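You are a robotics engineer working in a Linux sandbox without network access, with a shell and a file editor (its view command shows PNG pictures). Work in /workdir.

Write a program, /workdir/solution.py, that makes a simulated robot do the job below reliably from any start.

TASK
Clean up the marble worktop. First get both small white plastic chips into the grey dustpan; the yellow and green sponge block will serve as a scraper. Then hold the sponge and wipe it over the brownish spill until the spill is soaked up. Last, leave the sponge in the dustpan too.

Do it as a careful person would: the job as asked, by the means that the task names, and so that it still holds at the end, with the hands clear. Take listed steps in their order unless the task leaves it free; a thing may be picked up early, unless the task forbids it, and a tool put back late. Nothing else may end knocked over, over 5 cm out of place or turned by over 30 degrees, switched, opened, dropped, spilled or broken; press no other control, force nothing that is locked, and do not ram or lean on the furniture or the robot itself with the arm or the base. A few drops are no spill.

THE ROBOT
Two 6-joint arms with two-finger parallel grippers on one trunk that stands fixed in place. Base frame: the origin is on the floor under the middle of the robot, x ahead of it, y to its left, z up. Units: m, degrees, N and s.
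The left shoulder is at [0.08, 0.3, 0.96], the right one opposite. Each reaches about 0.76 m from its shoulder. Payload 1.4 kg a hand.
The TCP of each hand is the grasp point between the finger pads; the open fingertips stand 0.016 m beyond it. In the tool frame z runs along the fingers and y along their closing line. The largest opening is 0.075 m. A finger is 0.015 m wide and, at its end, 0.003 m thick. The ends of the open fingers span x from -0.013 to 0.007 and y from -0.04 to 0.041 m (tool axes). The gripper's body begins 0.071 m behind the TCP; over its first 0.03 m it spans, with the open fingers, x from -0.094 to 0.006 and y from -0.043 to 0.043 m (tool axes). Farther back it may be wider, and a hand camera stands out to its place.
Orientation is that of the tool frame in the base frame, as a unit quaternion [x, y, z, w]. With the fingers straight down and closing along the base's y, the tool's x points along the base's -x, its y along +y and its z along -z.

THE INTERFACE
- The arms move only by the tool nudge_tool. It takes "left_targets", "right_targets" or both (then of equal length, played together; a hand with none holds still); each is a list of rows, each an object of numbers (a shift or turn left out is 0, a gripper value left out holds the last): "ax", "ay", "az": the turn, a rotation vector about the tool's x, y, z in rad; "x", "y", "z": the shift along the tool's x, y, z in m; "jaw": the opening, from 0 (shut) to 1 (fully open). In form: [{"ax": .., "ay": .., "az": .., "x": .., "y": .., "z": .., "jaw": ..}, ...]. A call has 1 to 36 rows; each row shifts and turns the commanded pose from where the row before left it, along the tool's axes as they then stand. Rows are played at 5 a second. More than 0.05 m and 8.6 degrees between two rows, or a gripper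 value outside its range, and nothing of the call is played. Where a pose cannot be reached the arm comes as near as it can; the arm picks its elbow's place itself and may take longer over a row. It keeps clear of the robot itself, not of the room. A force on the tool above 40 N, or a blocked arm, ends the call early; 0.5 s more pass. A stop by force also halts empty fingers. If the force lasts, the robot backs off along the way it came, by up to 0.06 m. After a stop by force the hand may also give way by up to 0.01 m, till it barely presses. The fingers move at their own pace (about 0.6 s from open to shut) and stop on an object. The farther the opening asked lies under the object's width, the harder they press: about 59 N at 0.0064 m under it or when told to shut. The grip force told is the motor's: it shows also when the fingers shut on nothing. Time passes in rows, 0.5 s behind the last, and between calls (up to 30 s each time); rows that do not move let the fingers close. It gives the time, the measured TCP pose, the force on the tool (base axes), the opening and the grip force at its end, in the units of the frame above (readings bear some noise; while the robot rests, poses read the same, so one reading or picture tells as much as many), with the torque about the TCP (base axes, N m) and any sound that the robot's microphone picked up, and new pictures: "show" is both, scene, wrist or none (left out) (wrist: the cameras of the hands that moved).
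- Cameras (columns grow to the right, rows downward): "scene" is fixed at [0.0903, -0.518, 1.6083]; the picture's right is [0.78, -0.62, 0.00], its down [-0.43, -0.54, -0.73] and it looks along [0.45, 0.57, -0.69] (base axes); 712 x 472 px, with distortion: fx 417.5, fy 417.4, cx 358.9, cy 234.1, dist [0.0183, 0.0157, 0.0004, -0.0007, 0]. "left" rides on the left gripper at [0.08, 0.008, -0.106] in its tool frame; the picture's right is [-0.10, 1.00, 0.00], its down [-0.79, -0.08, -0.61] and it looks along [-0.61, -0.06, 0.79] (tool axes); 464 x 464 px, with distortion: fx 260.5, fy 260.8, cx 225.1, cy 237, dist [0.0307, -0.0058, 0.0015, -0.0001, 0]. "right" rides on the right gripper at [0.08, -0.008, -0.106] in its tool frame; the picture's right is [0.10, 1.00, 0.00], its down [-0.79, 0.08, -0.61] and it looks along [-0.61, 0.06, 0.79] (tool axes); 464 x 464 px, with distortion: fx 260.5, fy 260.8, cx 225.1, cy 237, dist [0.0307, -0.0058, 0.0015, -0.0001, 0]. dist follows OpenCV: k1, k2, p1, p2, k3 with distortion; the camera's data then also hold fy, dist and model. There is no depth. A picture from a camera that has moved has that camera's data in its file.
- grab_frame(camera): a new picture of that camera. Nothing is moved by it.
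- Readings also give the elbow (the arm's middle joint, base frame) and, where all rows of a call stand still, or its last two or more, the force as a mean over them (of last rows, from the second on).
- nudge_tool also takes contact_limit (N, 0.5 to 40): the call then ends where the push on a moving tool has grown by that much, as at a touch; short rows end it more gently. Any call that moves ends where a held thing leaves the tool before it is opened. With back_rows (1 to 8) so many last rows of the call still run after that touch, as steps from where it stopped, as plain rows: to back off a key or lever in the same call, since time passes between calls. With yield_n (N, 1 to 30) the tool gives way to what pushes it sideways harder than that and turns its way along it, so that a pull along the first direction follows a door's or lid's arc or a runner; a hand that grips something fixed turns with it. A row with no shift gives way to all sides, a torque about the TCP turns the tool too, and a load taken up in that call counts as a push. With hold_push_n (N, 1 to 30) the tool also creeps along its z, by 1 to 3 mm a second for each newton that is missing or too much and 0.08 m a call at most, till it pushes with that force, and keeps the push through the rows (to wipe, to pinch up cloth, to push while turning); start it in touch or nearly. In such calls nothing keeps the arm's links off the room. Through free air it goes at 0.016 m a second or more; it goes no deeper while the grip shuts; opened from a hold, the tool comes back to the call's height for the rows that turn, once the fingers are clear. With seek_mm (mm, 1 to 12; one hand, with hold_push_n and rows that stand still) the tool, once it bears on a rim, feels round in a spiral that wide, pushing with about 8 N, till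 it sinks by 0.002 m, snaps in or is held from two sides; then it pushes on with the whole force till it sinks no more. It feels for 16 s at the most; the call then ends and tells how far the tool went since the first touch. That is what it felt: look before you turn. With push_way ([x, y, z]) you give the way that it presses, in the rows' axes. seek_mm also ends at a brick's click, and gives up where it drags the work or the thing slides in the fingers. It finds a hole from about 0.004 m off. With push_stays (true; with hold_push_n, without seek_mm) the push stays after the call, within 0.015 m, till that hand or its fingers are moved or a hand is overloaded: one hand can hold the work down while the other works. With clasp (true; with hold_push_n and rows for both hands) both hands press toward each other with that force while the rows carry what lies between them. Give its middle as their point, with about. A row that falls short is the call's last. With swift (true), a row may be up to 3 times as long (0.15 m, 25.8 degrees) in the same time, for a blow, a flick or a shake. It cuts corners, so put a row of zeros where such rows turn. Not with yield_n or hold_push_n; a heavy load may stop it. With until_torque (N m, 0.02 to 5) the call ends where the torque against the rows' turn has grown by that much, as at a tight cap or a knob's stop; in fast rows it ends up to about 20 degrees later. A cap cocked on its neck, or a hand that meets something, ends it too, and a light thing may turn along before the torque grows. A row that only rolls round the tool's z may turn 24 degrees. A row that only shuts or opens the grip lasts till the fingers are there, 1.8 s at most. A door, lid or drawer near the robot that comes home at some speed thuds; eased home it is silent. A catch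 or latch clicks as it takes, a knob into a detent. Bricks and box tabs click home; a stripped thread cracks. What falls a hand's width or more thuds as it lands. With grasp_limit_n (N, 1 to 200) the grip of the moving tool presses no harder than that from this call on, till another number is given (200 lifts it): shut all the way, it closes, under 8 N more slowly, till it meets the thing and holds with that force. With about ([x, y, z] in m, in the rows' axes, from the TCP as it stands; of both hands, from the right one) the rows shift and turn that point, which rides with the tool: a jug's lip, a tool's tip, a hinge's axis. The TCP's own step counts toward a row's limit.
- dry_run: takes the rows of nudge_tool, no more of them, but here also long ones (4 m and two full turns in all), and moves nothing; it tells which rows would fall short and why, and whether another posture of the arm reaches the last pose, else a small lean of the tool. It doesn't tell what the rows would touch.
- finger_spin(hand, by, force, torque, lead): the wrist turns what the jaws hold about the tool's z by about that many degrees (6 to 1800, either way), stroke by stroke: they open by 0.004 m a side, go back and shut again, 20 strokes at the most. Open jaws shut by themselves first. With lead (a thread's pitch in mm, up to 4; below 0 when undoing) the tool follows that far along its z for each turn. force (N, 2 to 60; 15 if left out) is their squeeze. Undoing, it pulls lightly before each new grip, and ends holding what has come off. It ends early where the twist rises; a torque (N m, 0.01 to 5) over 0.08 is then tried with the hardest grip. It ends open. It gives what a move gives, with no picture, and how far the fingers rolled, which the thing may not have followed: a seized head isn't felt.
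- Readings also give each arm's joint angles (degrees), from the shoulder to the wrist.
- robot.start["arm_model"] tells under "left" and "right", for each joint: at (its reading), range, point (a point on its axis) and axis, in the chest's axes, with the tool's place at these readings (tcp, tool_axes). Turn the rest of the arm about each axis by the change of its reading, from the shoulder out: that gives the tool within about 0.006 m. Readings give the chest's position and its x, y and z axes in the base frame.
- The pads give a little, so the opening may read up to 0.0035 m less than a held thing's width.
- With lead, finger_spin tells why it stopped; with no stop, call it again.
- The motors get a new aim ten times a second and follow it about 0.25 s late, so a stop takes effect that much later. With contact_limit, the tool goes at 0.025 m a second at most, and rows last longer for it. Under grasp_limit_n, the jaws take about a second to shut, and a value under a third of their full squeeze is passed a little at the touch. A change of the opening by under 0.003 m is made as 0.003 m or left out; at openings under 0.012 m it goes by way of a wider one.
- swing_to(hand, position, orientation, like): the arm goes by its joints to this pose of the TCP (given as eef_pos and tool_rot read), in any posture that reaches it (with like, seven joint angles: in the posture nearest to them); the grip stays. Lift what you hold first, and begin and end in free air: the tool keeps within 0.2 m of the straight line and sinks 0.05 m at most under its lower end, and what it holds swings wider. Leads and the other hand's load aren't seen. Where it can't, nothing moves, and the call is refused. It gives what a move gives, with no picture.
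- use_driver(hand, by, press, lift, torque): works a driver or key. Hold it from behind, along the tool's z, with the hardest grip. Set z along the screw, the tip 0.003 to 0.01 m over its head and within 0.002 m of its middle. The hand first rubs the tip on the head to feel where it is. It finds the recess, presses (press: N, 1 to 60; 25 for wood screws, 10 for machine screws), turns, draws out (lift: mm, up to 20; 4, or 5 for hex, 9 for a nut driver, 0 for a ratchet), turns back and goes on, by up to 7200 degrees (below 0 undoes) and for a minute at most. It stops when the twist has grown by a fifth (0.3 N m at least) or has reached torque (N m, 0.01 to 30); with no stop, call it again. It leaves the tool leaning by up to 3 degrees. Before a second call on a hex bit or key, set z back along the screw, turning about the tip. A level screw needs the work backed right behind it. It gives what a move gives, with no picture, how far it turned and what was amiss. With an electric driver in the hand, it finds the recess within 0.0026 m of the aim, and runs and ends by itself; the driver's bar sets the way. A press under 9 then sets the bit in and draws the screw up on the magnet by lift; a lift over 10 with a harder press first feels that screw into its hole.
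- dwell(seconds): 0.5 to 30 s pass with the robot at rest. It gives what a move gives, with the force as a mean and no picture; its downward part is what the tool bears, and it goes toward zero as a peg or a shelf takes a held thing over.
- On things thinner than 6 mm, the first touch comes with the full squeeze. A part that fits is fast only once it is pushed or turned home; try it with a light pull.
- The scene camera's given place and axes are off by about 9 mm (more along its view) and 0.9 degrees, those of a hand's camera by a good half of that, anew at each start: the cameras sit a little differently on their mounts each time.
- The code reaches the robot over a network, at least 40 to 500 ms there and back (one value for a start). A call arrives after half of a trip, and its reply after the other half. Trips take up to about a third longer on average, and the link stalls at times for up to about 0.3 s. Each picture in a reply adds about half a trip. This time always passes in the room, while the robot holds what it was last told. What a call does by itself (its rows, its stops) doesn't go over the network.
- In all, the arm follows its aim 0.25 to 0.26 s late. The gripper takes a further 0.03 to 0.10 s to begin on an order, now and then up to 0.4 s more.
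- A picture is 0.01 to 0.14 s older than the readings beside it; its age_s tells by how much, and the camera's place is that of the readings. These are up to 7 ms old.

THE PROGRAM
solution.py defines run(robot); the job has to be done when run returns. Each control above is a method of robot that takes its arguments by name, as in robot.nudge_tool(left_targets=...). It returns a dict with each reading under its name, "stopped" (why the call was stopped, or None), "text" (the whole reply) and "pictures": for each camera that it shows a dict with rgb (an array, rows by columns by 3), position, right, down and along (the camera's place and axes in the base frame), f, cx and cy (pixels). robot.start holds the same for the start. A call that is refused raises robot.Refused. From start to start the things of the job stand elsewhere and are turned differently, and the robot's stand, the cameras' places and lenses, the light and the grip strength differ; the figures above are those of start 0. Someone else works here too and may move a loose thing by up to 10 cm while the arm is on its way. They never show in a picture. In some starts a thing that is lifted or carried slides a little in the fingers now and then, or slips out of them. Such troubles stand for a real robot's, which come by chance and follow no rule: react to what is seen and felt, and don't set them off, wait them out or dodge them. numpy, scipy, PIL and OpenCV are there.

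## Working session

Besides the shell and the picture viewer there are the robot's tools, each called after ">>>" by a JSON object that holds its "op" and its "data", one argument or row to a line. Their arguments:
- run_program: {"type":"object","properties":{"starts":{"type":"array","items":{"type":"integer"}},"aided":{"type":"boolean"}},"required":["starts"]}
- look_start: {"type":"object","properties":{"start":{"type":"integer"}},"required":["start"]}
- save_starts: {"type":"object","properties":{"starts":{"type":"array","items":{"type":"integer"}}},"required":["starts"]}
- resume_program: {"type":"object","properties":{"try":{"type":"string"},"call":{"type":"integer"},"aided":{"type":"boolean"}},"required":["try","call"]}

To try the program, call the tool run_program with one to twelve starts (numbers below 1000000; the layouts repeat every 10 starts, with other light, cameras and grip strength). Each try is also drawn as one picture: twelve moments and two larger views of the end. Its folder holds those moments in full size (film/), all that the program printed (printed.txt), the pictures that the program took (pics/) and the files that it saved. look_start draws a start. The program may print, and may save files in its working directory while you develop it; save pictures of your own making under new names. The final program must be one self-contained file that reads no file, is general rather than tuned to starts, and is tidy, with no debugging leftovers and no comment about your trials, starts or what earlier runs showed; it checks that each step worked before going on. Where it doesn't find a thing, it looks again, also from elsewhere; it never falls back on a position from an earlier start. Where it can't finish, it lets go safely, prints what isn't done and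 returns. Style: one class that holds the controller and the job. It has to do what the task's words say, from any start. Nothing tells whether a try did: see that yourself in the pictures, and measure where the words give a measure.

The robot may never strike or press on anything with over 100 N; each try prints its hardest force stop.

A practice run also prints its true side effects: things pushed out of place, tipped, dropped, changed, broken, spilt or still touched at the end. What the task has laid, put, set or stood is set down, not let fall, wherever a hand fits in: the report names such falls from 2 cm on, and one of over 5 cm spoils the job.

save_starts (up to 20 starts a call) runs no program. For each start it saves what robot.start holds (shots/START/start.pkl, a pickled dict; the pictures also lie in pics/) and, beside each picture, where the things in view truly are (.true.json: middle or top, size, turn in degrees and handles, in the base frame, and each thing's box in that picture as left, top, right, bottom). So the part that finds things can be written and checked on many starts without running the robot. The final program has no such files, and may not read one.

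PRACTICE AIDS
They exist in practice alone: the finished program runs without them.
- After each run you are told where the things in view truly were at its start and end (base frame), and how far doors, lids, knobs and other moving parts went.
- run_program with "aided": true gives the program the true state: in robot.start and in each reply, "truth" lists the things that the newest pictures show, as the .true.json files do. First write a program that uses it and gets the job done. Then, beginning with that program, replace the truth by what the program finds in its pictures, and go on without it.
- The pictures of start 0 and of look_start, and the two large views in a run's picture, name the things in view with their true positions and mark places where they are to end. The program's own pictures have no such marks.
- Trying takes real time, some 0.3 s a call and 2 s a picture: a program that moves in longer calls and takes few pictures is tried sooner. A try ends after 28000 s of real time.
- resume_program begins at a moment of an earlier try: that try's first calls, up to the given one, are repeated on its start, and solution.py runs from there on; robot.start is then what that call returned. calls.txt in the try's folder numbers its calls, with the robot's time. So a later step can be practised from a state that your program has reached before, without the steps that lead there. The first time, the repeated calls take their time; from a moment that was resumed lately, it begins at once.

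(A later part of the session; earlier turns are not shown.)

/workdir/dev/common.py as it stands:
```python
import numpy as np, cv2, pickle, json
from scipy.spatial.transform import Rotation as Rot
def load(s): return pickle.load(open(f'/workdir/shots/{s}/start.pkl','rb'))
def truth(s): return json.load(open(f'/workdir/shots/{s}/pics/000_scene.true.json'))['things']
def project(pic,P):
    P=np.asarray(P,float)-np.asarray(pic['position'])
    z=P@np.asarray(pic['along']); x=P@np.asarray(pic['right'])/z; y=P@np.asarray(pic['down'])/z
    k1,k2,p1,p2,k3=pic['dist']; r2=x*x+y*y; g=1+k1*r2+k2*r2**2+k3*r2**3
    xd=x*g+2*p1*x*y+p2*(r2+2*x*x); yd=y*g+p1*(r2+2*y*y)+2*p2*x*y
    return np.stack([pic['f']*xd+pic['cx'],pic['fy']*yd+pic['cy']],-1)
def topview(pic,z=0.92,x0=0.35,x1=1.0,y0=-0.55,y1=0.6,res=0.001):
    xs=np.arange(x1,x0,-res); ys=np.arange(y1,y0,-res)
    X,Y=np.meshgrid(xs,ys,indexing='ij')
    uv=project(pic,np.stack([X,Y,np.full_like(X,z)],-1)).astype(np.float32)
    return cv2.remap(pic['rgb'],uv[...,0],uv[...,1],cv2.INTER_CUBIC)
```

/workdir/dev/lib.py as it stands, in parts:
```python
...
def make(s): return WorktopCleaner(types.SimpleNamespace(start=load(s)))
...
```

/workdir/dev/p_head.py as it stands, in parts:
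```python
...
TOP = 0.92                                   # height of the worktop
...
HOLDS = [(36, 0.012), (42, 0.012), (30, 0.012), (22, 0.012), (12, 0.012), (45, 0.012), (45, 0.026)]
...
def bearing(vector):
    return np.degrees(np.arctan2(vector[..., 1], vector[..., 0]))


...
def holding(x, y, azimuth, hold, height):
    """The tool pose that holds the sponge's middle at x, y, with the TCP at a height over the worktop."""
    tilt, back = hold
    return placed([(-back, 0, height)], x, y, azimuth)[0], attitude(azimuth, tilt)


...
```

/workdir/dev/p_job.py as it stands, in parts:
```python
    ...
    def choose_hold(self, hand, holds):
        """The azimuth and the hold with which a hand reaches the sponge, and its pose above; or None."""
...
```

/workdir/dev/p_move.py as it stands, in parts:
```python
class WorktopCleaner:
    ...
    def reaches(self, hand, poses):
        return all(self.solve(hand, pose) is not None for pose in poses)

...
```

```bash
cd /workdir/dev; sed -n 1,420p p_job.py
```

```text
    # ------------------------------------------------------------------ looking for things

    def picture(self, name):
        """A new picture, with the camera's place put right as far as that is known."""
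        cam = self.robot.grab_frame(camera=name)["pictures"][name]
        if name == "scene":
            return moved_camera(cam, self.scene_error[:3], self.scene_error[3:], cam["position"])
        position, rotation = self.pose(name)
        sunk = self.sinks[name] * UP
        return moved_camera(cam, rotation @ self.mounts[name] - sunk, rotation @ self.leans[name], position + sunk)

    def views(self, hand, ys):
        """The scene camera's view and then, as long as more are asked for, a hand's from above these y."""
        yield self.picture("scene")
        for y in ys:
            spot = np.array([(self.edge or MAP_X[0] + 0.1) - 0.01, y, CLEAR + 0.06])
            azimuth = bearing(spot - [0.06, 0.3 * HANDS[hand], 0]) / 2
            pose = self.first_in_reach(hand, [(spot, attitude(azimuth, tilt)) for tilt in (25, 35, 45)])
            if self.go(hand, pose, spot[2]):
                yield self.picture(hand)

    def lookout(self, hand, places):
        """Take the held sponge to where the arm hides the least of these places."""
        cam, side = self.robot.start["pictures"]["scene"], HANDS[hand]
        options = []
        for i, (y, height) in enumerate(((0.45, 0.06), (0.53, 0.06), (0.61, 0.06), (0.05, 0.1))):
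            pose = holding(self.edge + 0.07, side * y, side * (y - 0.3) * 100, self.grip["hold"], height)
            joints = self.solve(hand, pose)
            if joints is not None:
                options.append((self.hidden(cam, places, {hand: joints}).mean() + 0.01 * i, pose))
        return self.carry(hand, min(options, key=lambda option: option[0])[1])

    def locate_edge(self):
        for cam in self.views("left", (0.3, 0.1)):
            line = self.find_edge(cam)
            if line is not None:
                self.edge = float(np.polyval(line, 0.05))
                return
        raise RuntimeError("the worktop's edge can't be found")

    def locate_pan(self):
        for hand in HANDS:
            self.rest(hand)
        searches = [(np.array([self.edge + 0.13, 0, yaw]), (0.12, 0.3)) for yaw in (0, 70)]
        searches = searches if self.pan is None else [(self.pan, 0.13), *searches]
        for cam in self.views("left", (0.2, 0.05)):
            for search in searches:
                pan = self.find_pan(cam, *search)
                if pan is not None:
                    self.pan = pan
                    return
        raise RuntimeError("the dustpan can't be found")

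    def sponge_in(self, cam):
        return self.find_sponge(cam, np.array([self.edge + 0.12, 0.0, TOP]), (0.16, 0.7))

    def locate_sponge(self, hand):
        self.rest(hand)
        for cam in self.views(hand, HANDS[hand] * np.array([0.4, 0.2, 0.0, 0.55])):
            self.sponge = self.sponge_in(cam)
            if self.sponge:
                return
        raise RuntimeError("the sponge can't be found")

    def sight_sponge(self, hand, known_yaw=None):
        """Measure the sponge with a hand's camera. From high enough, that also tells how the hand sinks and leans."""
        position, rotation = self.pose(hand)
        high = position[2] > TOP + 0.058
        self.sponge = self.find_sponge(self.picture(hand), position, 0.2, pivot=position,
                                       play=0.02 if high else 0.003, known_yaw=known_yaw)
        if high and self.sponge and self.sponge["whole"] and self.sponge["misfit"] < 0.005:
            self.leans[hand] += rotation.T @ [*self.sponge["lean"], 0]
            on_pan = self.pan is not None and gaps(self.sponge["at"], *self.pan, PAN)[0] < 0.02
            sink = np.clip(self.sinks[hand] + self.sponge["at"][2] - TOP - on_pan * PAN_FLOOR, -0.008, 0.02)
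            self.sponge["at"][2] -= sink - self.sinks[hand]
            self.sinks[hand] = sink
        return self.sponge

    def in_pan(self, places, depth=0.0):
        """Whether places lie in the dustpan, by at least this depth from its lip."""
        ahead, left = relative(places, *self.pan)
        return (depth - PAN_HALF_DEPTH < ahead) & (ahead < PAN_HALF_DEPTH) & (np.abs(left) < PAN_HALF_WIDTH)

    def pan_walls(self):
        """Points along the top of the dustpan's walls and handle."""
        points = self.pan_edges()[0]
        handle = np.linspace((PAN_HALF_DEPTH, 0, PAN_WALL), (PAN_HANDLE, 0, PAN_WALL + 0.015), 16)
        return placed(np.vstack([points[32:], handle]), *self.pan)

    def chips_in(self, cam, known=(), before=None):
        """The two likeliest chips in a picture. Known ones are kept if they are hidden or no others show.

        With an earlier picture and the chips that it showed, marks in the marble are ruled out,
        and whatever else is new on the worktop counts too: a chip may have been set on its end.
        """
        rims = project(cam, self.pan_walls())
        sponge = next((np.argwhere(whole)[::7, ::-1] for _, whole in self.sponge_masks(cam)), rims)
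        spots = self.chip_spots(cam, (self.edge - 0.04, -0.55), (self.edge + 0.27, self.pan[1] + 0.09))
        if before:
            marks = self.new_marks(cam, before["rgb"])
            likely = np.reshape([*marks, *(cast(cam, pixel, TOP)[0] for pixel in before["chips"])], (-1, 3))
            spots = [(score, spot) for score, spot in spots
                     if gaps(spot, *self.pan, PAN) < 0.02 or norm(likely - spot, axis=1).min(initial=1) < 0.025]
            spots += [(0.23, mark) for mark in marks if mark[0] < self.edge + 0.25 and mark[1] > -0.45
                      and (np.ravel(relative(mark, *self.pan)) < -PAN / 2 - [0.012, 0.04]).any()
                      and not self.hidden(cam, mark, radius=1.6 * ARM_RADIUS)]

        def plausible(score, spot):
            near_pan = gaps(spot, *self.pan, PAN) < 0.02
            comb = gaps(spot, *self.pan, PAN) < 0.035 and relative(spot, *self.pan)[0] > 0.09
            possible = self.in_pan(spot) or (spot[0] > self.edge + 0.008 and spot[1] < self.pan[1])
            pixel, width = project(cam, spot + CHIP[2] * UP), cam["f"] * CHIP[1] / norm(spot - cam["position"])
            crowded = min(norm(rims - pixel, axis=1).min() / 0.6, norm(sponge - pixel, axis=1).min() / 1.8) < width
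            least = 0.4 if crowded else 0.13 if not near_pan else 0.22 if spot[0] > self.edge + 0.045 else 0.33
            return score > least and possible and not comb and not self.hidden(cam, spot)

        # One chip can show as two spots close together, so such pairs come last.
        spots = [spot for spot in spots if plausible(*spot)] + [(0.1, chip) for chip in known]
        chips = [chip for chip in known if self.hidden(cam, chip)]
        for (apart, least), (score, spot) in product(((0.03, 0), (0.015, 0.25)), spots):
            if score > least and all(norm(spot - chip) > apart for chip in chips):
                chips.append(spot)
        return chips[:2]

    def locate_chips(self):
        """Look until two chips are seen, if need be with the right hand's camera too."""
        self.rest("right")
        self.chips = []
        for i, cam in enumerate(self.views("right", (-0.05, -0.22, -0.4))):
            seen = self.chips_in(cam, before=None if i else self.before.get("turned"))
            self.chips = (self.chips + [new for new in seen if all(norm(new - chip) > 0.05 for chip in self.chips)])[:2]
            if len(self.chips) == 2:
                break
        self.rest("right")

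    def spill_in(self, cam, before=None):
        """The places on the open worktop that are stained brown; an earlier picture lets pale ones show too."""
        tint, grid = self.brownness(cam)
        stain = morph((tint > 0.15) & (tint < 0.45), cv2.MORPH_OPEN, 3)
        if before is not None:
            marble = self.brownness({**cam, "rgb": before["rgb"]})[0]
            marble[around((marble > 0.12) & (marble < 0.45), 5, 7)] = 0
            stain = (cv2.medianBlur((tint - marble).astype(np.float32), 5) > 0.06) & (tint < 0.45)
            stain &= norm(grid - self.spill.mean(0), axis=2) < 0.13
        stain &= (np.abs(grid[..., 0] - self.edge - 0.12) < 0.11) & ~self.in_pan(grid, -0.005)
        stain[stain] = ~self.hidden(cam, grid[stain])
        patches = blobs(stain, 20)
        return grid[np.any(patches[:1] if before is None else patches, 0)] if patches else np.empty((0, 3))

    def remember(self, name):
        """Keep the scene's picture, and the pixels of the chips in it, for telling later what has changed."""
        cam = self.picture("scene")
        self.before[name] = {"rgb": cam["rgb"], "chips": [project(cam, chip) for chip in self.chips]}

    def locate_spill(self):
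        for cam in self.views("left", (0.25, 0.1)):
            self.spill = self.spill_in(cam)
            if len(self.spill) > 100:
                return
        raise RuntimeError("the spill can't be found")

    # ------------------------------------------------------------------ camera corrections

    def align_hand_camera(self, hand):
        """Correct a hand camera's place by where it shows the fingertips."""
        for y in (0.3, 0.2, 0.4):
            if not self.go(hand, (np.array([self.edge - 0.02, y * HANDS[hand], CLEAR]), attitude(0, 16))):
                continue
            self.jaws(hand, 0.2)
            narrow = self.picture(hand)
            self.jaws(hand, 1.0)
            shift = self.fingertip_shift(self.picture(hand), narrow, self.pose(hand))
            if shift is not None:
                self.mounts[hand] += shift
                return

    def align_scene_camera(self, hand):
        """Correct the scene camera by where a hand measures the sponge, if it lies still meanwhile."""
        for _ in range(3):
            before = self.sponge_in(self.picture("scene"))
            self.sponge = before or self.sponge
            measured = self.hover(hand, HOLDS)
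            self.rest(hand)
            cam = self.picture("scene")
            after = self.sponge_in(cam)
            if not (measured and after):
                return
            if before and norm(before["at"] - after["at"]) < 0.005:
                break
        places = [np.r_[sponge["at"][:2], TOP + SPONGE[2]] for sponge in (after, self.sponge)]
        self.sightings.append((project(cam, places[0]), places[1]))
        pixels, places = map(np.array, zip(*self.sightings))
        given = self.robot.start["pictures"]["scene"]

        def misses(error):
            view = moved_camera(given, error[:3], error[3:], given["position"])
            return np.r_[(project(view, places) - pixels).ravel() / 1.5, error / np.repeat([0.012, 0.016], 3)]

        self.scene_error = least_squares(misses, np.zeros(6), x_scale=0.01).x
        self.locate_edge()

    # ------------------------------------------------------------------ the sponge

    def choose_hold(self, hand, holds):
        """The azimuth and the hold with which a hand reaches the sponge, and its pose above; or None."""
        x, y, _ = self.sponge["at"]
        height = 0.052 + self.sponge["standing"] * (SPONGE[1] - SPONGE[2]) + self.in_reach_of_pan(x, y) * 0.02
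        nearer = nearest_turn(self.sponge["yaw"], bearing(self.sponge["at"] - [0.06, 0.3 * HANDS[hand], 0]))
        for hold, azimuth in product(holds + FAR_HOLDS, (nearer, nearer - np.copysign(180, nearer))):
            low, high = (holding(x, y, azimuth, hold, h) for h in (GRIP_HEIGHT, height))
            if self.reaches(hand, [low, high]):
                return azimuth, hold, self.above(hand, high, TOP + height + 0.023)
        return None

    def hover(self, hand, holds):
        """Bring the open hand over the sponge, wherever that has got to; gives the azimuth and hold, or None."""
        for _ in range(6):
            if not self.sponge:
                self.locate_sponge(hand)
            aim, planned = self.sponge["at"], self.choose_hold(hand, holds)
            if not planned:
                return None
            over = planned[2]
            if self.go(hand, (over[0] + 0.005 * UP, over[1])):
                self.settle(hand, over, 0.006, tries=1)
            if self.sight_sponge(hand) and norm((self.sponge["at"] - aim)[:2]) < 0.02:
                choice = self.choose_hold(hand, holds)
                if choice and abs(choice[0] - planned[0]) < 15:
                    return choice[:2]
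        raise RuntimeError("the hand can't get over the sponge")

    def in_reach_of_pan(self, x, y):
        return self.pan is not None and bool(norm(self.pan_walls()[:, :2] - [x, y], axis=1).min() < 0.06)

    def topple_sponge(self, hand, azimuth, hold):
        """Tip a sponge that stands on its side over with the open hand, so that its green face is up again."""
        middle, green_side = self.sponge["at"], heading(self.sponge["yaw"] + 90)
        self.settle(hand, holding(*middle[:2], azimuth, hold, 0.088), 0.004)
        places = middle, middle - 0.06 * green_side
        self.follow(hand, [holding(*place[:2], azimuth, hold, 0.062) for place in places], 0.008)
        self.rise(hand, CLEAR)
        self.sponge = None

    def take_sponge(self, hand, holds):
        """Pick the sponge up. If it lies too far on the other side, the other hand brings it nearer."""
        for _ in range(6):
            choice = self.hover(hand, holds)
            if not choice and self.sponge["at"][1] * HANDS[hand] > 0:
                raise RuntimeError("the sponge is out of reach")
            if not choice:
                self.rest(hand)
                self.pass_sponge("left" if hand == "right" else "right")
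            elif self.sponge["standing"]:
                self.topple_sponge(hand, *choice)
            elif self.grip_sponge(hand, *choice):
                return
            else:
                self.put_down(hand)
        raise RuntimeError("the sponge can't be gripped")

    def squared(self, hand, x, y, azimuth, hold, height):
        """A pose for gripping the sponge, rolled against the hand's lean as far as the reach allows."""
        position, rotation = holding(x, y, azimuth, hold, height)
        roll = (rotation @ self.leans[hand] @ heading(azimuth)) * heading(azimuth)
        poses = [(position, cv2.Rodrigues(-share * roll)[0] @ rotation) for share in (1, 0.5, 0)]
        return self.first_in_reach(hand, poses)

    def grip_sponge(self, hand, azimuth, hold):
        """Grip the sponge across its width and lift it. The fingers clear it by little, so the camera guides them."""
        for _ in range(4):
            (x, y, foot), azimuth = self.sponge["at"], nearest_turn(self.sponge["yaw"], azimuth)
            foot = np.clip(foot - TOP, -0.003, 0.008)
            over = self.squared(hand, x, y, azimuth, hold, foot + SPONGE[2] + 0.02)
            self.settle(hand, over, 0.003)
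            if not self.sight_sponge(hand, azimuth) or self.sponge["standing"]:
                return False
            (x, y, _), (position, rotation) = self.sponge["at"], self.pose(hand)
            ahead, left = relative(position, x, y, azimuth)
            skew = nearest_turn(self.sponge["yaw"] - bearing(rotation[:, 1]) - 90, 0)
            if abs(skew) > 20 or abs(left) > 0.025:
                return False
            if abs(left) < 0.002 and abs(ahead + hold[1]) < 0.008 and abs(skew) < 4:
                self.settle(hand, (holding(x, y, azimuth, hold, foot + GRIP_HEIGHT)[0], over[1]), 0.003, 0.008, 5)
                self.jaws(hand, SPONGE_OPENING, SPONGE_SQUEEZE)
                position, rotation = self.pose(hand)
                self.grip = {"hand": hand, "hold": hold, "height": position[2] - TOP - foot + DROOP}
                self.follow(hand, [(position + 0.035 * UP, rotation)], 0.012)
                return self.holds_sponge(hand)
        return False

    def holds_sponge(self, hand):
        """Whether the sponge sits between the fingers as it was gripped, with its green face up."""
        if self.grip is None or not self.squeezes_sponge(hand):
            return False
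        for pad, outline in self.sponge_masks(self.picture(hand)):
            first = self.grip.setdefault("outline", outline)
            lower, aside = np.argwhere(pad).mean(0) - np.argwhere(outline).mean(0)
            return (outline.sum() > 4000 and abs(aside) < 0.7 * lower
                    and (outline & first).sum() > 0.7 * (outline | first).sum())
        return False

    def let_go(self, hand):
        """Open the hand and lift it off."""
        self.jaws(hand, 1.0)
        self.grip = None
        self.rise(hand, TOP + 0.075)

    def put_down(self, hand):
        """Set the sponge down right under the hand, if it is still in it, and let go."""
        position, rotation = self.pose(hand)
        if self.grip and self.grip["hand"] == hand and self.squeezes_sponge(hand):
            low = np.r_[position[:2], TOP + self.grip["height"] - 0.003]
            self.follow(hand, [(low, rotation)], 0.01)
        self.let_go(hand)

    def held(self, x, y, azimuth, lift):
        """The tool pose that has the held sponge at x, y with its foot this far over the worktop."""
        return holding(x, y, azimuth, self.grip["hold"], self.grip["height"] + lift)

    def carry(self, hand, pose):
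        """Carry the sponge to a pose, low unless the dustpan is in the way. False if it slipped."""
        way = np.linspace(self.pose(hand)[0], pose[0], 12)
        passes_pan = self.pan is not None and any(self.in_reach_of_pan(x, y) for x, y, _ in way)
        self.go(hand, pose, TOP + self.grip["height"] + (0.074 if passes_pan else 0.032))
        return self.still_holds(hand)

    def still_holds(self, hand):
        """Check the grip. A sponge that has slid is set down for a new grip, a lost one is looked for."""
        if self.holds_sponge(hand):
            return True
        self.put_down(hand)
        self.sight_sponge(hand)
        return False

    def holds_for(self, hand, x, y, azimuth):
        """The holds with which a hand can bring the sponge to a spot, or else the one that reaches the farthest."""
        return [hold for hold in HOLDS if self.reaches(
            hand, [holding(x, y, azimuth, hold, height) for height in (GRIP_HEIGHT, 0.06)])] or FAR_HOLDS[-1:]

    def lay_sponge(self, hand, x, y, azimuth, floor=0.0):
        """Make one attempt at bringing the sponge to a spot; True if it then lies there."""
        if not self.grip:
            self.take_sponge(hand, self.holds_for(hand, x, y, azimuth))
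        if not self.carry(hand, self.held(x, y, azimuth, 0.025)):
            return False
        self.settle(hand, self.held(x, y, azimuth, floor + 0.008), 0.004)
        self.follow(hand, [self.held(x, y, azimuth, floor - 0.005)], 0.006)
        self.let_go(hand)
        sponge = self.sight_sponge(hand)
        return bool(sponge) and not sponge["standing"] and norm(sponge["at"][:2] - [x, y]) < 0.025

    def place_sponge(self, hand, x, y, azimuth):
        if not any(self.lay_sponge(hand, x, y, azimuth) for _ in range(5)):
            raise RuntimeError("the sponge can't be set down where it belongs")

    def park_sponge(self):
        """Lay the sponge on the left, clear of the turning dustpan."""
        self.place_sponge("left", self.edge + 0.07, 0.45, 10)

    def pass_sponge(self, hand):
        """Lay the sponge down for the other hand."""
        self.place_sponge(hand, *self.handover_spot(self.pan))
        self.rest(hand)

    def handover_spot(self, pan):
        """A free spot before the dustpan's mouth that both hands reach. It may overlap the lip if it has to."""
        xs, ys = self.edge + np.arange(0.03, 0.14, 0.01), np.arange(-0.17, 0.05, 0.005)
        spots = np.array(list(product(xs, ys, (-30, -15, 0))))
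        inside = relative(spots, *pan)[0] + PAN_HALF_DEPTH
        room = gaps(self.chips, *spots.T).min(1, initial=1) - CHIP[0] / 2
        costs = 30 * np.maximum(0.02 - room, 0) + 3 * np.maximum(inside + 0.05, 0) + 20 * np.maximum(inside + 0.01, 0)
        costs += 2 * np.abs(spots[:, 0] - self.edge - 0.05) - spots[:, 1] + 0.001 * np.abs(spots[:, 2] + 15)
        costs += 10 * np.maximum(norm(spots[:, :2] - [0.06, 0.3], axis=1) - 0.595, 0)
        for spot in spots[np.argsort(costs)]:
            needs = [("left", spot - self.disparity, HOLDS[-1]), ("left", spot, HOLDS[-1]),
                     ("right", spot, FAR_HOLDS[0])]
            if all(self.reaches(hand, [holding(*place, hold, height) for height in (0.06, GRIP_HEIGHT)])
                   for hand, place, hold in needs):
                return spot
        raise RuntimeError("there is no room to pass the sponge from hand to hand")

    # ------------------------------------------------------------------ the dustpan

    def station(self, yaw):
        """The dustpan's place at a yaw: off the chips and off the spill, which it would smear, and else far left."""
        x = self.edge + PAN_ROOM - np.abs(heading(yaw)[:2]) @ PAN / 2
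        ys = self.pan_home[1] + np.arange(-0.02, 0.12, 0.002)
        costs = (gaps(self.spill, x, ys, yaw, PAN) < 0.012).mean(1) - 0.1 * ys
        costs += 20 * np.maximum(0.035 - gaps(self.loose_chips(), x, ys, yaw, PAN).min(1, initial=1), 0)
        return np.array([x, ys[np.argmin(costs)], yaw])

    def scraping_station(self):
        """The dustpan's pose that faces the chips; it turns less if the sponge needs the room before its mouth."""
        for yaw in (88, 82, 76):
            pan = self.station(yaw)
            if gaps(self.handover_spot(pan), *pan, PAN) > 0.012:
                break
        return pan

    @staticmethod
    def pan_grip(pan, depth, tilt, lift=0.0):
        """The tool pose that pinches the dustpan's left wall, which rises with the depth from the lip."""
        on_wall = depth - PAN_HALF_DEPTH, PAN_HALF_WIDTH, 0.01 + 0.12 * depth + lift
        return placed([on_wall], *pan)[0], attitude(pan[2], tilt)

    def over_pan(self, hand, pan, grip):
        """A pose from which the open hand comes down over the wall, or None if there is none in reach."""
        for back, lift in ((0.045, 0.055), (0.02, 0.055), (0, 0.05), (0.045, 0.042)):
            position, rotation = self.pan_grip(pan, *grip, lift)
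            pose = position - back * heading(pan[2]), rotation
            if self.reaches(hand, [pose]):
                return pose
        return None

    def plan_pan_leg(self, way):
        """A hand and its grip for the dustpan's way, or for a first part of it; and that part."""
        reached = np.array([[self.reaches(hand, [self.pan_grip(pan, *grip, lift) for lift in (PAN_LIFT, 0.0)])
                             and self.over_pan(hand, pan, grip) is not None for pan in way]
                            for hand, grip in PAN_GRIPS])
        from_start, to_end = reached.cumprod(1).sum(1), reached[:, ::-1].cumprod(1).sum(1)
```

```bash
cd /workdir/dev; sed -n 420,760p p_job.py
```

```text
        from_start, to_end = reached.cumprod(1).sum(1), reached[:, ::-1].cumprod(1).sum(1)
        count = from_start.max()
        if count < 2:
            raise RuntimeError("the dustpan is out of reach")
        if count < len(way) or abs(way[-1][2] - way[0][2]) > 65:
            count = np.clip(len(way) // 2 + 1, min(len(way) - to_end.max() + 2, count), count)
        return *PAN_GRIPS[np.argmax(from_start >= count)], way[:count]

    def move_pan(self, goal):
        """Lift the dustpan to a goal. A long turn takes more than one grip."""
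        doubted = False
        for _ in range(8):
            self.locate_pan()
            if self.pan_untouched:
                self.pan_home = self.pan
            end = goal()
            if norm((self.pan - end)[:2]) < 0.02 and abs((self.pan - end)[2]) < 8:
                return
            yaws = np.linspace(self.pan[2], end[2], int(abs(end[2] - self.pan[2]) / 10) + 2)[1:-1]
            hand, grip, way = self.plan_pan_leg([self.pan, *map(self.station, yaws), end])
            if not self.go(hand, self.over_pan(hand, self.pan, grip), TOP + 0.09):
                continue
            seen = self.find_pan(self.picture("scene"), self.pan, 0.13)
            doubted = not doubted and seen is not None and norm((seen - self.pan)[:2]) > 0.015
            if not doubted:
                self.lift_pan_along(hand, grip, way)
        raise RuntimeError("the dustpan can't be brought to its place")

    def lift_pan_along(self, hand, grip, way):
        self.settle(hand, self.pan_grip(way[0], *grip, 0.008), 0.005, 0.015, 2)
        self.follow(hand, [self.pan_grip(way[0], *grip)], 0.008)
        if 0.001 < self.jaws(hand, 0.0) < 0.01:
            self.pan_untouched = False
            self.settle(hand, self.pan_grip(way[0], *grip, PAN_LIFT), 0.006, 0.008, 2)
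            for leg in np.array_split(way[1:], (len(way) + 1) // 3):
                if self.state[f"{hand}_width"] < 0.001:
                    break
                self.pan = leg[-1]
                if not self.follow(hand, [self.pan_grip(pan, *grip, PAN_LIFT) for pan in leg], 0.016):
                    break
            else:
                self.follow(hand, [self.pan_grip(way[-1], *grip, PAN_LIFT / 2)], 0.008)
            position, rotation = self.pose(hand)
            if self.state[f"{hand}_width"] > 0.001:
                self.follow(hand, [(np.r_[position[:2], self.pan_grip(self.pan, *grip)[0][2]], rotation)], 0.008)
        self.jaws(hand, 1.0)
        position, rotation = self.pose(hand)
        self.settle(hand, (np.r_[position[:2] - 0.03 * rotation[:2, 2], TOP + 0.075], rotation), 0.012, tries=2)

    # ------------------------------------------------------------------ scraping

    def loose_chips(self, depth=0.05):
        return [chip for chip in self.chips if not self.in_pan(chip, depth)]

    def stroke(self, chip, way_out, way_in, slant, side, offset, depth):
        """A chip's track into the pan, and the x, y and azimuth of the sponge that pushes it.

        The track leaves in one direction and curves into another, at a distance to the left of the
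        lip's middle. It then crosses the lip at a slant to the sponge's face: that turns a chip
        broadside, where it would jam end-on. A chip that lies at the lip already has no room to
        turn, and is pushed across obliquely. The chip rides offset from the middle of the face.
        """
        def inside(place):
            return relative(place, *self.pan)[0][0] + PAN_HALF_DEPTH

        def onward(start, way, goal):
            length = max(goal - inside(start), 0.01) / np.cos(np.radians(way))
            return np.linspace(start, start + length * heading(self.pan[2] + way), LAST_STEPS + 1)[1:]

        if inside(chip) < -0.055:
            entry = placed([(-0.04 - PAN_HALF_DEPTH, side, 0)], *self.pan)[0]
            first, last, span = heading(way_out), heading(self.pan[2] + way_in), norm(entry - chip) / 3
            t = np.linspace(0, 1, 16)[:, None]
            track = np.vstack([chip - 0.028 * first, (1 - t) ** 3 * chip + 3 * t * (1 - t) ** 2 * (chip + span * first)
                               + 3 * t ** 2 * (1 - t) * (entry - span * last) + t ** 3 * entry])
            ways, across = bearing(np.gradient(track, axis=0)), way_in + slant
        else:
            across = OBLIQUE[slant > 0]
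            track = np.array([chip - 0.035 * heading(self.pan[2] + across), chip])
            ways = self.pan[2] + np.r_[np.full(2 + LAST_STEPS, across), (across + way_in) / 2]
        track = np.vstack([track, onward(track[-1], across, 0.02)])
        track = np.vstack([track, onward(track[-1], way_in, depth)])
        ways = np.r_[ways, np.full(len(track) - len(ways), self.pan[2] + way_in)]
        middles = track - (SPONGE[1] / 2 + 0.011) * heading(ways) - offset * heading(ways - 90)
        return track, np.c_[middles[:, :2], ways - 90]

    def stroke_cost(self, track, poses, other, walls):
        """How much a stroke bends, and what it risks with the edge, the other chip, the walls and clutter."""
        inland = track[1:, 0] - self.edge
        cost = 0.012 * np.abs(np.diff(poses[:, 2])).sum() + 100 * max(0, min(inland[0], 0.07) - inland.min())
        cost += 150 * max(0, 0.06 - inland[0]) * max(0, 0.5 + np.sin(np.radians(poses[0, 2])))
        cost += 40 * max(0, self.edge - poses[0, 0])
        cost += 400 * max(0, 0.012 - gaps(walls, *poses.T).min())
        cost += 200 * max(0, np.abs(relative(track[-2 * LAST_STEPS:], *self.pan)[1]).max() + 0.04 - PAN_HALF_WIDTH)
        clutter = gaps(self.clutter, *poses.T).min(0, initial=1)
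        cost += 100 * max(0, 0.015 - clutter.min(initial=1)) + 0.1 * (clutter == 0).sum()
        if other is not None and self.in_pan(other, 0.04):
            cost += 15 * max(0, 0.045 - norm(track[-1] - other))
        elif other is not None:
            room = gaps(other, *poses.T)[:, 0] - CHIP[0] / 2
            ahead, left = relative(other, *poses[np.argmax(room < 0.004)])
            cost += 600 * max(0, 0.012 - room[0])
            if room.min() < 0.004 and abs(ahead) < 0.03 and left > 0:
                cost += 1.5
            else:
                cost += 250 * max(0, 0.012 - room.min()) * (2 if other[0] - self.edge < 0.07 else 1)
        return cost

    def plan_stroke(self, hold):
        """A chip and the sponge's poses for the safest stroke within the right arm's reach, or None."""
        walls, options, reached = self.pan_walls()[::2], [], {}
        for chip in self.loose_chips():
            other = next((each for each in self.chips if each is not chip), None)
            tries = sum(norm(chip - place) < 0.015 for place in self.tried)
            for shape in STROKE_SHAPES if tries < 3 else ():
                track, poses = self.stroke(chip, *shape, STROKE_DEPTHS[0])
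                cost = self.stroke_cost(track, poses, other, walls) + 2 * abs(chip[1] - self.pan[1]) + 3 * tries
                cost += 12 * abs(relative(track[-1], *self.pan)[1][0] + 0.04)
                cost += 0.5 * (shape[2] > 0) + 40 * abs(shape[4] - 0.006)
                options += [(cost - 25 * depth, chip, (*shape, depth)) for depth in STROKE_DEPTHS]
        for _, chip, shape in sorted(options, key=lambda option: option[0])[:2500]:
            poses = self.stroke(chip, *shape)[1]
            for pose, height in [(poses[-1], 0.05), (poses[0], 0.055), *product(poses[::5], [GRIP_HEIGHT + DROOP])]:
                key = (*np.round(pose, 3), height)
                if key not in reached:
                    reached[key] = self.reaches("right", [holding(*pose, hold, height)])
                if not reached[key]:
                    break
            else:
                return chip, poses
        return None

    def update_chips(self, known, before):
        """See where the dustpan and the chips are now."""
        cam = self.picture("scene")
        if self.hidden(cam, self.pan_walls()).mean() < 0.2:
            pan = self.find_pan(cam, self.pan, 0.13)
            self.pan = self.pan if pan is None else pan
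        self.chips = self.chips_in(cam, known, before)

    def survey(self, known):
        """Clear the scene camera's view of the chips and their way to the dustpan, and look."""
        if self.grip:
            self.lookout("right", np.vstack([np.linspace(chip, np.r_[self.pan[:2], TOP], 6) for chip in self.chips]))
        if not self.grip:
            self.rest("right")
        self.update_chips(known, self.before["turned"])

    def hold_pan(self):
        """Press on the back of the dustpan's floor with the left fingertips, or the chips would shove it."""
        poses = [(spot, attitude(-20, 32)) for spot in
                 placed([(0.07, left, PAN_FLOOR + 0.024) for left in (0.01, 0.025, 0.04, 0.055)], *self.pan)]
        self.jaws("left", 0.1)
        if self.go("left", self.first_in_reach("left", poses)):
            self.press("left", HOLD_FORCE)

    def push_along(self, poses):
        """Push a chip along a stroke, in short legs. The sponge is pressed down, or it would roll over the chip."""
        curve, (crossing, run_in) = poses[2:-2 * LAST_STEPS], np.split(poses[-2 * LAST_STEPS:], 2)
        count = int(norm(np.diff(curve[:, :2], axis=0), axis=1).sum() / 0.06) + 1
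        self.settle("right", self.held(*poses[0], 0.005), 0.004, 0.01, 3)
        while len(curve) > count and self.pose("right")[0][0] < self.edge - 0.006:
            self.follow("right", [self.held(*curve[0], 0.001)], 0.01)
            curve = curve[1:]
        self.press("right", SCRAPE_FORCE)
        for leg in filter(len, [*np.array_split(curve, count), crossing, run_in]):
            self.slide("right", [self.held(*pose, 0) for pose in leg[::-2][::-1]], SCRAPE_FORCE, 0.012)
            if self.state["stopped"] or norm(self.pose("right")[0][:2] - self.held(*leg[-1], 0)[0][:2]) > 0.035:
                break
        position, rotation = self.pose("right")
        self.follow("right", [(position - 0.02 * rotation[:, 1] + 0.035 * UP, rotation)], 0.015)
        self.rise("right", TOP + self.grip["height"] + 0.04)

    def scrape_once(self, chip, poses):
        self.hold_pan()
        if self.carry("right", self.held(*poses[0], 0.03)):
            self.tried.append(chip)
            self.push_along(poses)
            self.still_holds("right")
        self.rest("left")
        self.jaws("left", 1.0)
        self.survey([each for each in self.chips if gaps(each, *poses.T).min() > CHIP[0]])

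    def scrape_chips(self):
        """Scrape until no chip is left outside, and lay the sponge down for the left hand; True if all are in."""
        for _ in range(14):
            if len(self.chips) < 2 and not self.loose_chips():
                if self.grip:
                    self.pass_sponge("right")
                self.locate_chips()
            if not self.loose_chips():
                break
            if not self.grip:
                self.take_sponge("right", FAR_HOLDS)
                self.survey(self.chips)
                continue
            stroke = self.plan_stroke(self.grip["hold"])
            if not stroke:
                break
            self.scrape_once(*stroke)
        if self.grip:
            self.pass_sponge("right")
        self.rest("right")
        return not self.loose_chips()

    # ------------------------------------------------------------------ wiping

    def wipe_spill(self):
        """Wipe at least twice, and until no stain shows; True if it is gone."""
        stain = left_over = np.vstack([self.spill, self.spill_in(self.picture("scene"), self.before["home"])])
        wipes = 0
        for _ in range(8):
            if not self.grip:
                self.take_sponge("left", self.holds_for("left", *self.spot_in_pan()))
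            if self.wipe(stain) and self.lookout("left", self.spill):
                wipes += 1
                left_over = self.spill_in(self.picture("scene"), self.before["home"])
                if wipes > 1 and not len(left_over):
                    break
                stain = left_over if len(left_over) else self.spill
        return len(left_over) < len(self.spill) / 10

    def wipe(self, stain):
        """Rub the sponge to and fro over a stain, in lanes side by side."""
        low, high = stain.min(0), stain.max(0)
        ys = np.linspace(low[1] + 0.008, high[1] - 0.008, int((high[1] - low[1]) / 0.03) + 2)
        ys = np.maximum(ys, self.pan_walls()[:, 1].max() + SPONGE[1] / 2 + 0.014)
        xs = np.clip(np.linspace(low[0] - 0.005, high[0] + 0.005, 12), self.edge + 0.03, self.edge + 0.17)
        xs = [xs[0]] + [x for x in xs if self.reaches("left", [self.held(x, ys[0], 0, 0)])]
        if not self.carry("left", self.held(xs[0], ys[0], 0, 0.025)):
            return False
        self.settle("left", self.held(xs[0], ys[0], 0, 0.008), 0.004, 0.01, 3)
        self.press("left", WIPE_FORCE)
        for y in ys:
            self.slide("left", [self.held(x, y, 0, 0) for x in (xs[0], xs[-1], xs[0])], WIPE_FORCE, 0.012)
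        self.rise("left", TOP + self.grip["height"] + 0.035)
        return self.still_holds("left")

    # ------------------------------------------------------------------ the job

    def spot_in_pan(self):
        """The place on the dustpan's floor that has the most room for the sponge."""
        offsets = np.array(list(product(np.arange(-0.03, 0.041, 0.01), np.arange(-0.06, 0.061, 0.01), (0, -15, -30))))
        spots = np.c_[placed(offsets * [1, 1, 0], *self.pan)[:, :2], offsets[:, 2] + self.pan[2]]
        room = np.minimum(gaps(self.chips, *spots.T).min(1, initial=1) - CHIP[0] / 2,
                          gaps(self.pan_walls(), *spots.T).min(1) - 0.012)
        costs = -np.minimum(room, 0.012) * 10 + norm(offsets[:, :2], axis=1) - 0.0003 * offsets[:, 2]
        costs += 2 * np.maximum(norm(spots[:, :2] - [0.06, 0.3], axis=1) - 0.585, 0)
        hold = self.grip["hold"] if self.grip else HOLDS[-1]
        for spot in spots[np.argsort(costs)]:
            if self.reaches("left", [holding(*spot, hold, height) for height in (0.06, GRIP_HEIGHT)]):
                return spot
        raise RuntimeError("the dustpan is out of reach")

    def get_ready(self):
        """Clear the view, put the cameras right and find the things."""
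        for hand in HANDS:
            self.follow(hand, [(np.r_[self.pose(hand)[0][:2], TOP + 0.08], attitude(0, 16))], 0.045)
            self.rest(hand)
        self.locate_edge()
        for hand in HANDS:
            self.align_hand_camera(hand)
            self.rest(hand)
        self.align_scene_camera("left")
        self.locate_pan()
        self.chips = self.chips_in(self.picture("scene"))
        self.remember("home")
        self.locate_spill()
        self.park_sponge()

    def turn_pan(self):
        """Turn the dustpan to face the chips, and lay the sponge before it for the right hand."""
        self.move_pan(self.scraping_station)
        self.locate_chips()
        if "turned" not in self.before:
            self.remember("turned")
        self.pass_sponge("left")
        laid = self.sponge["at"]
        self.align_scene_camera("right")
        if norm((self.sponge["at"] - laid)[:2]) < 0.035:
            self.disparity = (self.sponge["at"] - laid) * [1, 1, 0]
        self.locate_pan()
        self.clutter = self.find_clutter(self.picture("scene"), self.edge)

    def gather_chips(self):
        """Scrape the chips into the dustpan and put it back; True if they are in it then."""
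        for _ in range(3):
            self.turn_pan()
            scraped = self.scrape_chips()
            self.park_sponge()
            self.move_pan(lambda: self.pan_home - [0.008, 0.005, 0])
            self.chips = self.chips_in(self.picture("scene"), before=self.before["home"])
            if not (scraped and self.loose_chips(0.025)):
                break
        return bool(self.chips) and not self.loose_chips(0.025)

    def stow_sponge(self):
        """Lay the sponge in the dustpan; True if it shows there once the hand is away."""
        for _ in range(5):
            self.update_chips(self.chips, self.before["home"])
            self.lay_sponge("left", *self.spot_in_pan(), floor=0.003)
            self.locate_sponge("left")
            self.locate_pan()
            if self.in_pan(self.sponge["at"], 0.05):
                return True
        return False

    def work(self):
        self.get_ready()
        if self.gather_chips():
            del self.undone["chips"]
        if self.wipe_spill():
            del self.undone["spill"]
        if self.stow_sponge():
            del self.undone["sponge"]

    def clear_hand(self, hand):
        """Set down what a hand still holds, and take it aside."""
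        if self.state[f"{hand}_width"] < 0.07:
            self.put_down(hand)
        self.rest(hand)

    def run(self):
        for step, *arguments in [(self.work,), (self.clear_hand, "left"), (self.clear_hand, "right")]:
            try:
                step(*arguments)
            except (RuntimeError, ValueError, self.robot.Refused) as trouble:
                print(f"Stopped: {trouble}.")
        if self.undone:
            print(f"Not done: {'; '.join(self.undone.values())}.")


def run(robot):
    WorktopCleaner(robot).run()
```

```bash
cd /workdir/dev; cat debug.py; cat s.sh; cat ed.py; cat t25.py; cat lib.py; ls ../runs | tail -30
```

```text
# ---------------- development hooks (not part of the final program)
import pickle, time, traceback, sys
PROBE = VERBOSE
np.set_printoptions(precision=3, suppress=True, linewidth=220)
def _short(v):
    if isinstance(v, dict): return '{cam}' if 'rgb' in v else '{' + ', '.join(f'{k}={_short(x)}' for k, x in v.items()) + '}'
    if callable(v): return ''
    if isinstance(v, np.ndarray): return str(np.round(v, 4)) if v.size < 7 else f'<{v.shape}>'
    if isinstance(v, (tuple, list)): return '(' + ', '.join(_short(x) for x in v[:4]) + ')'
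    if isinstance(v, (float, np.floating)): return '%.4g' % v
    return str(v)
class _Proxy:
    def __init__(s, robot): s.r = robot; s.start = robot.start; s.Refused = robot.Refused; s.n = 0; s.t = 0; s.log = []; s.truth = None; s.depth = 0; s.last = {}; s.snaps = {}
    def nudge_tool(s, **k):
        o = s.r.nudge_tool(**k); s.n += 1; s.t = o['time']
        h = 'left' if 'left_targets' in k else 'right'
        s.log.append(('move', s.n, h, k, {a: b for a, b in o.items() if a != 'pictures'}))
        if o['stopped'] or 'reach' in o['text'] or 'sound' in o['text']: print(' ' * s.depth, '!!', s.n, o['stopped'], [l for l in o['text'].split('\n') if not l.startswith(('left_', 'right_', 'chest', 'time'))][:3])
        return o
    def grab_frame(s, camera):
        o = s.r.grab_frame(camera=camera); s.n += 1
        if o.get('truth'):
            for i, t in enumerate(x for x in o['truth'] if x['name'] in ('dustpan', 'sponge', 'corner block')):
                if camera != 'scene' and t['name'] != 'sponge': continue
                txt = f"{t['name'][:6]} {t['centre']} {t.get('yaw', '')} {t.get('tilt', '')} {t.get('foot_top_z', t.get('top_z'))}"
                if t['name'] == 'dustpan': txt += ' C=' + str(np.array(t['centre']) + 0.0615 * heading(t['yaw']))
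                if txt not in s.last: print(' ' * s.depth, '   TRUE', txt); s.last[txt] = 1
        s.log.append(('pic', s.n, camera, {a: b for a, b in o['pictures'][camera].items() if a != 'rgb'}, o.get('truth')))
        return o
def _wrap(name, mode):
    f = getattr(WorktopCleaner, name)
    def g(self, *a, **k):
        p = self.robot
        if mode == 'in': print(' ' * p.depth + f'[{p.n} {p.t:.0f}s] {name}', *map(_short, a)); p.depth += 1
        if mode == 'in': p.snaps.setdefault(p.n, pickle.dumps({k: v for k, v in self.__dict__.items() if k != 'robot'}) if name in ('scrape_once', 'wipe', 'move_pan') else None)
        t0 = time.process_time()
        try: r = f(self, *a, **k)
        finally:
            if mode == 'in': p.depth -= 1
        if mode == 'out': print(' ' * p.depth + f'[{p.n}] {name} ->', _short(r), self.state[a[0] + '_grip_force'] if name == 'holds_sponge' else '', '%.1fs' % (time.process_time() - t0) if time.process_time() - t0 > 1 else '')
        if mode == 'move':
            pos, R = self.pose(a[0]); goal = a[1][-1]
            e = (pos - goal[0]) * 1000
            if PROBE and {sys._getframe(i).f_code.co_name for i in (1, 2)} & {'push_along', 'lift_pan_along'}: p.grab_frame('scene')
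            print(' ' * p.depth + f'[{p.n}] {a[0][0]} {r} at', pos, 'err', e.round(0), 'rot', np.degrees(turn_between(goal[1], R)).round(1), 'F', self.state[a[0] + '_wrist_force'], 'w', self.state[a[0] + '_width'])
        return r
    setattr(WorktopCleaner, name, g)
for _n in 'align_hand_camera align_scene_camera take_sponge lay_sponge move_pan lift_pan_along scrape_once hold_pan wipe topple_sponge grip_sponge lookout locate_sponge let_go'.split(): _wrap(_n, 'in')
for _n in 'jaws sight_sponge sponge_in chips_in handover_spot spot_in_pan find_pan find_edge holds_sponge spill_in'.split():
    if hasattr(WorktopCleaner, _n): _wrap(_n, 'out')
_wrap('follow', 'move')
_press = WorktopCleaner.press
def _p(self, h, *a):
    _press(self, h, *a); print(' ' * self.robot.depth + f'[{self.robot.n}] {h[0]} press', self.pose(h)[0], 'F', self.state[h + '_wrist_force'], 'w', self.state[h + '_width'])
WorktopCleaner.press = _p
def run(robot):
    import io, contextlib
    p = _Proxy(robot); j = WorktopCleaner(p); buf = open('dbg.txt', 'w', buffering=1)
    with contextlib.redirect_stdout(buf):
        try: j.run()
        except Exception: traceback.print_exc(file=sys.stdout)
        print('mounts', j.mounts, 'leans', {h: np.degrees(v) for h, v in j.leans.items()}, 'sinks', j.sinks, 'scene', j.scene_error, 'edge', j.edge, 'disp', j.disparity)
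    buf.close(); t = open('dbg.txt').read()
    print('undone', len(j.undone), {k: t.count('] ' + k) for k in ('take_sponge', 'lay_sponge', 'scrape_once', 'lift_pan_along', 'wipe ', 'holds_sponge -> False', 'locate_sponge', 'topple')}, '!!', t.count('!!'), [l for l in t.split('\n') if l.startswith(('Stopped', 'Not done')) or 'Error' in l])
    pickle.dump(p.snaps, open('snaps.pkl', 'wb'))
    pickle.dump(p.log, open('log.pkl', 'wb'))
#!/bin/bash
# s.sh RUN FROM TO : compact log
awk -v a="$2" -v b="$3" '{ if (match($0,/\[[0-9]+[] ]/) && RSTART<8) n=substr($0,RSTART+1,RLENGTH-2)+0 } n>=a && n<=b' /workdir/runs/$1/dbg.txt | grep -v "holds_sponge -> True" | sed -E 's/ rot \[[^]]*\]//; s/ True at//; s/  +/ /g; s/\[ /[/g; s/ \]/]/g; s/TRUE/T/' | cut -c1-150
class F:
    def __init__(s,name): s.name='/workdir/dev/'+name; s.s=open(s.name).read()
    def sub(s,a,b,n=1):
        assert a in s.s,a; s.s=s.s.replace(a,b) if n==0 else s.s.replace(a,b,n); return s
    def between(s,a,b,new):
        i=s.s.index(a); k=s.s.index(b,i) if b else len(s.s); s.s=s.s[:i]+new+s.s[k:]; return s
    def __enter__(s): return s
    def __exit__(s,t,*a):
        if t is None: open(s.name,'w').write(s.s)
# pan coverage: does the planner bring a displaced pan to its goal?
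from lib import *
import lib
from multiprocessing import Pool
def trial(a):
    s,pan,goal=a
    j=make(s); j.edge=0.442+(0.05 if s==1 else 0); y0={0:0.04,1:-0.06,2:-0.01,9:-0.06}[s]
    j.pan_home=np.array([j.edge+0.125,y0,0]); j.spill=np.array([[j.edge+0.11,y0+0.2,TOP]]); j.chips=[]
    j.pan=np.array(pan,float)+[j.edge,y0,0]; end=j.pan_home-[0.008,0.005,0] if goal=='home' else j.station(88)
    for n in range(7):
        if norm((j.pan-end)[:2])<0.02 and abs((j.pan-end)[2])<8: return str(n)
        yaws=np.linspace(j.pan[2],end[2],int(abs(end[2]-j.pan[2])/10)+2)[1:-1]
        try: hand,grip,way=j.plan_pan_leg([j.pan,*map(j.station,yaws),end])
        except RuntimeError: return 'X' if n==0 else 'x'
        j.pan=way[-1]
    return '?'
if __name__=='__main__':
  with Pool(8) as P:
    for s in (9,2,1):
        for goal,yaws,xs,ys in (('home',(60,80,100),(0.07,0.11,0.15),(0,0.06,0.12,0.18,0.24)),('station',(-20,0,20),(0.1,0.16,0.22),(-0.1,-0.05,0,0.05,0.1))):
            jobs=[(s,(x,y,yaw),goal) for yaw in yaws for x in xs for y in ys]; r=P.map(trial,jobs)
            print(s,goal,' | '.join(' '.join(''.join(r[i+k:i+k+5]) for k in (0,5,10)) for i in (0,15,30)),flush=True)
import types,time,pickle,sys,os
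D='/workdir/dev/'
exec(''.join(open(D+f).read()+'\n' for f in ('p_head.py','p_move.py','p_see.py','p_job.py') if os.path.exists(D+f)))
from common import load,truth
np.set_printoptions(precision=3,suppress=True,linewidth=200)
def make(s): return WorktopCleaner(types.SimpleNamespace(start=load(s)))
import glob,json
def pics(run):
    """(call number, camera name, cam, truth) for each grab of a debug run"""
    log=pickle.load(open(run+'/log.pkl','rb')); files=[f for f in sorted(glob.glob(run+'/pics/*.png'),key=lambda f:int(os.path.basename(f).split('_')[0])) if not os.path.basename(f).startswith('000')]
    st={}; out=[]; it=iter(files)
    for e in log:
        if e[0]=='move': st=e[4]
        else: out.append((e[1],e[2],{**e[3],'rgb':cv2.imread(next(it))[...,::-1].copy()},e[4],st))
    return out
019_start19
019_start20
019_start22
019_start23
019_start24
019_start25
019_start26
019_start27
019_start28
019_start31
019_start39
020_start30
020_start32
020_start33
020_start34
020_start35
020_start36
020_start37
020_start38
020_start41
020_start49
020_start51
020_start59
021_start49
022_start49
023_start49
024_start37
025_start37
026_start37
027_start34
```

```bash
cd /workdir/dev; cat > t26.py <<'E'
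from lib import *
from multiprocessing import Pool
def row(a):
    x,y=a
    j=make(36); j.pan=None; s=''
    for yaw in range(0,180,15):
        j.sponge={'at':np.array([x,y,TOP]),'yaw':yaw,'standing':False}
        s+='o' if j.choose_hold('left',HOLDS) else '.'
    way=bearing(np.array([x-0.06,y-0.3]))
    ok=[h for h in [(36,0.012),(45,0.012),(45,0.026),(52,0.026)] if j.reaches('left',[holding(x,y,way,h,z) for z in (0.04,0.075)])]
    return s+' '+str(len(ok))
if __name__=='__main__':
  with Pool(2) as P:
    for x in (0.50,0.53,0.56,0.59,0.62,0.65,0.68):
        print(x,' | '.join(P.map(row,[(x,y) for y in (0.2,0.3,0.4,0.5,0.58)])))
E
python3 t26.py; python3 - <<'E'
import json,glob
for s in range(10):
    t=json.load(open(glob.glob(f'/workdir/shots/{s}/pics/*scene.true.json')[0]))
    t=t if isinstance(t,list) else t.get('things',t)
    print(s,[(x['name'][:6],x.get('centre'),x.get('yaw')) for x in t if x['name'] in('sponge','corner block','dustpan')])
E
```

```text
0.5 ooooo..ooooo 4 | oooooo.ooooo 4 | oooooo..oooo 4 | ooooooo..ooo 4 | ooooooo...oo 4
0.53 oooo...ooooo 4 | ooooo...oooo 4 | oooooo...ooo 4 | ooooooo...oo 4 | oooooo.....o 4
0.56 oooo...ooooo 4 | ooooo...oooo 4 | oooooo...ooo 4 | oooooo....oo 4 | oooooo.....o 4
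0.59 oooo....oooo 4 | ooooo...oooo 4 | ooooo....ooo 4 | ooooo.....oo 4 | ooooo....... 3
0.62 ooo.....oooo 4 | oooo.....ooo 4 | ooooo.....oo 4 | ooooo......o 3 | oooo........ 2
0.65 ooo......ooo 3 | oooo.....ooo 3 | oooo......oo 3 | oooo........ 2 | ..o......... 1
0.68 oo........oo 2 | ooo.......oo 2 | ooo........o 2 | .o.......... 1 | ............ 0
0 [('corner', [0.648, -0.13, 0.928], 149.0), ('dustpa', [0.628, 0.04, 0.952], -180.0), ('corner', [0.648, -0.298, 0.928], 171.0), ('sponge', [0.528, 0.438, 0.936], None)]
1 [('corner', [0.636, -0.285, 0.928], 59.0), ('dustpa', [0.678, -0.06, 0.952], -180.0), ('corner', [0.546, -0.377, 0.928], 39.0), ('sponge', [0.571, 0.269, 0.936], None)]
2 [('corner', [0.584, -0.17, 0.928], 69.0), ('dustpa', [0.628, -0.01, 0.952], -180.0), ('corner', [0.619, -0.295, 0.928], -41.0), ('sponge', [0.587, 0.327, 0.936], None)]
3 [('corner', [0.553, -0.315, 0.928], 73.0), ('dustpa', [0.628, -0.01, 0.952], -180.0), ('corner', [0.624, -0.283, 0.928], 111.0), ('sponge', [0.502, 0.409, 0.936], None)]
4 [('corner', [0.48, -0.227, 0.928], -73.0), ('dustpa', [0.628, -0.01, 0.952], -180.0), ('corner', [0.595, -0.157, 0.928], 168.0), ('sponge', [0.565, 0.408, 0.936], None)]
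5 [('corner', [0.661, -0.21, 0.928], -22.0), ('dustpa', [0.628, -0.01, 0.952], -180.0), ('corner', [0.644, -0.325, 0.928], -76.0), ('sponge', [0.496, 0.407, 0.936], None)]
6 [('corner', [0.658, -0.285, 0.928], -128.0), ('dustpa', [0.628, -0.01, 0.952], -180.0), ('corner', [0.463, -0.243, 0.928], -43.0), ('sponge', [0.576, 0.402, 0.936], None)]
7 [('corner', [0.47, -0.252, 0.928], -84.0), ('dustpa', [0.628, -0.01, 0.952], -180.0), ('corner', [0.532, -0.324, 0.928], -94.0), ('sponge', [0.561, 0.324, 0.936], None)]
8 [('corner', [0.52, -0.132, 0.928], 75.0), ('dustpa', [0.628, 0.04, 0.952], -180.0), ('corner', [0.544, -0.175, 0.928], 11.0), ('sponge', [0.496, 0.41, 0.936], None)]
9 [('corner', [0.597, -0.217, 0.928], -141.0), ('dustpa', [0.628, -0.06, 0.952], -180.0), ('corner', [0.63, -0.27, 0.928], -66.0), ('sponge', [0.526, 0.254, 0.936], None)]
```

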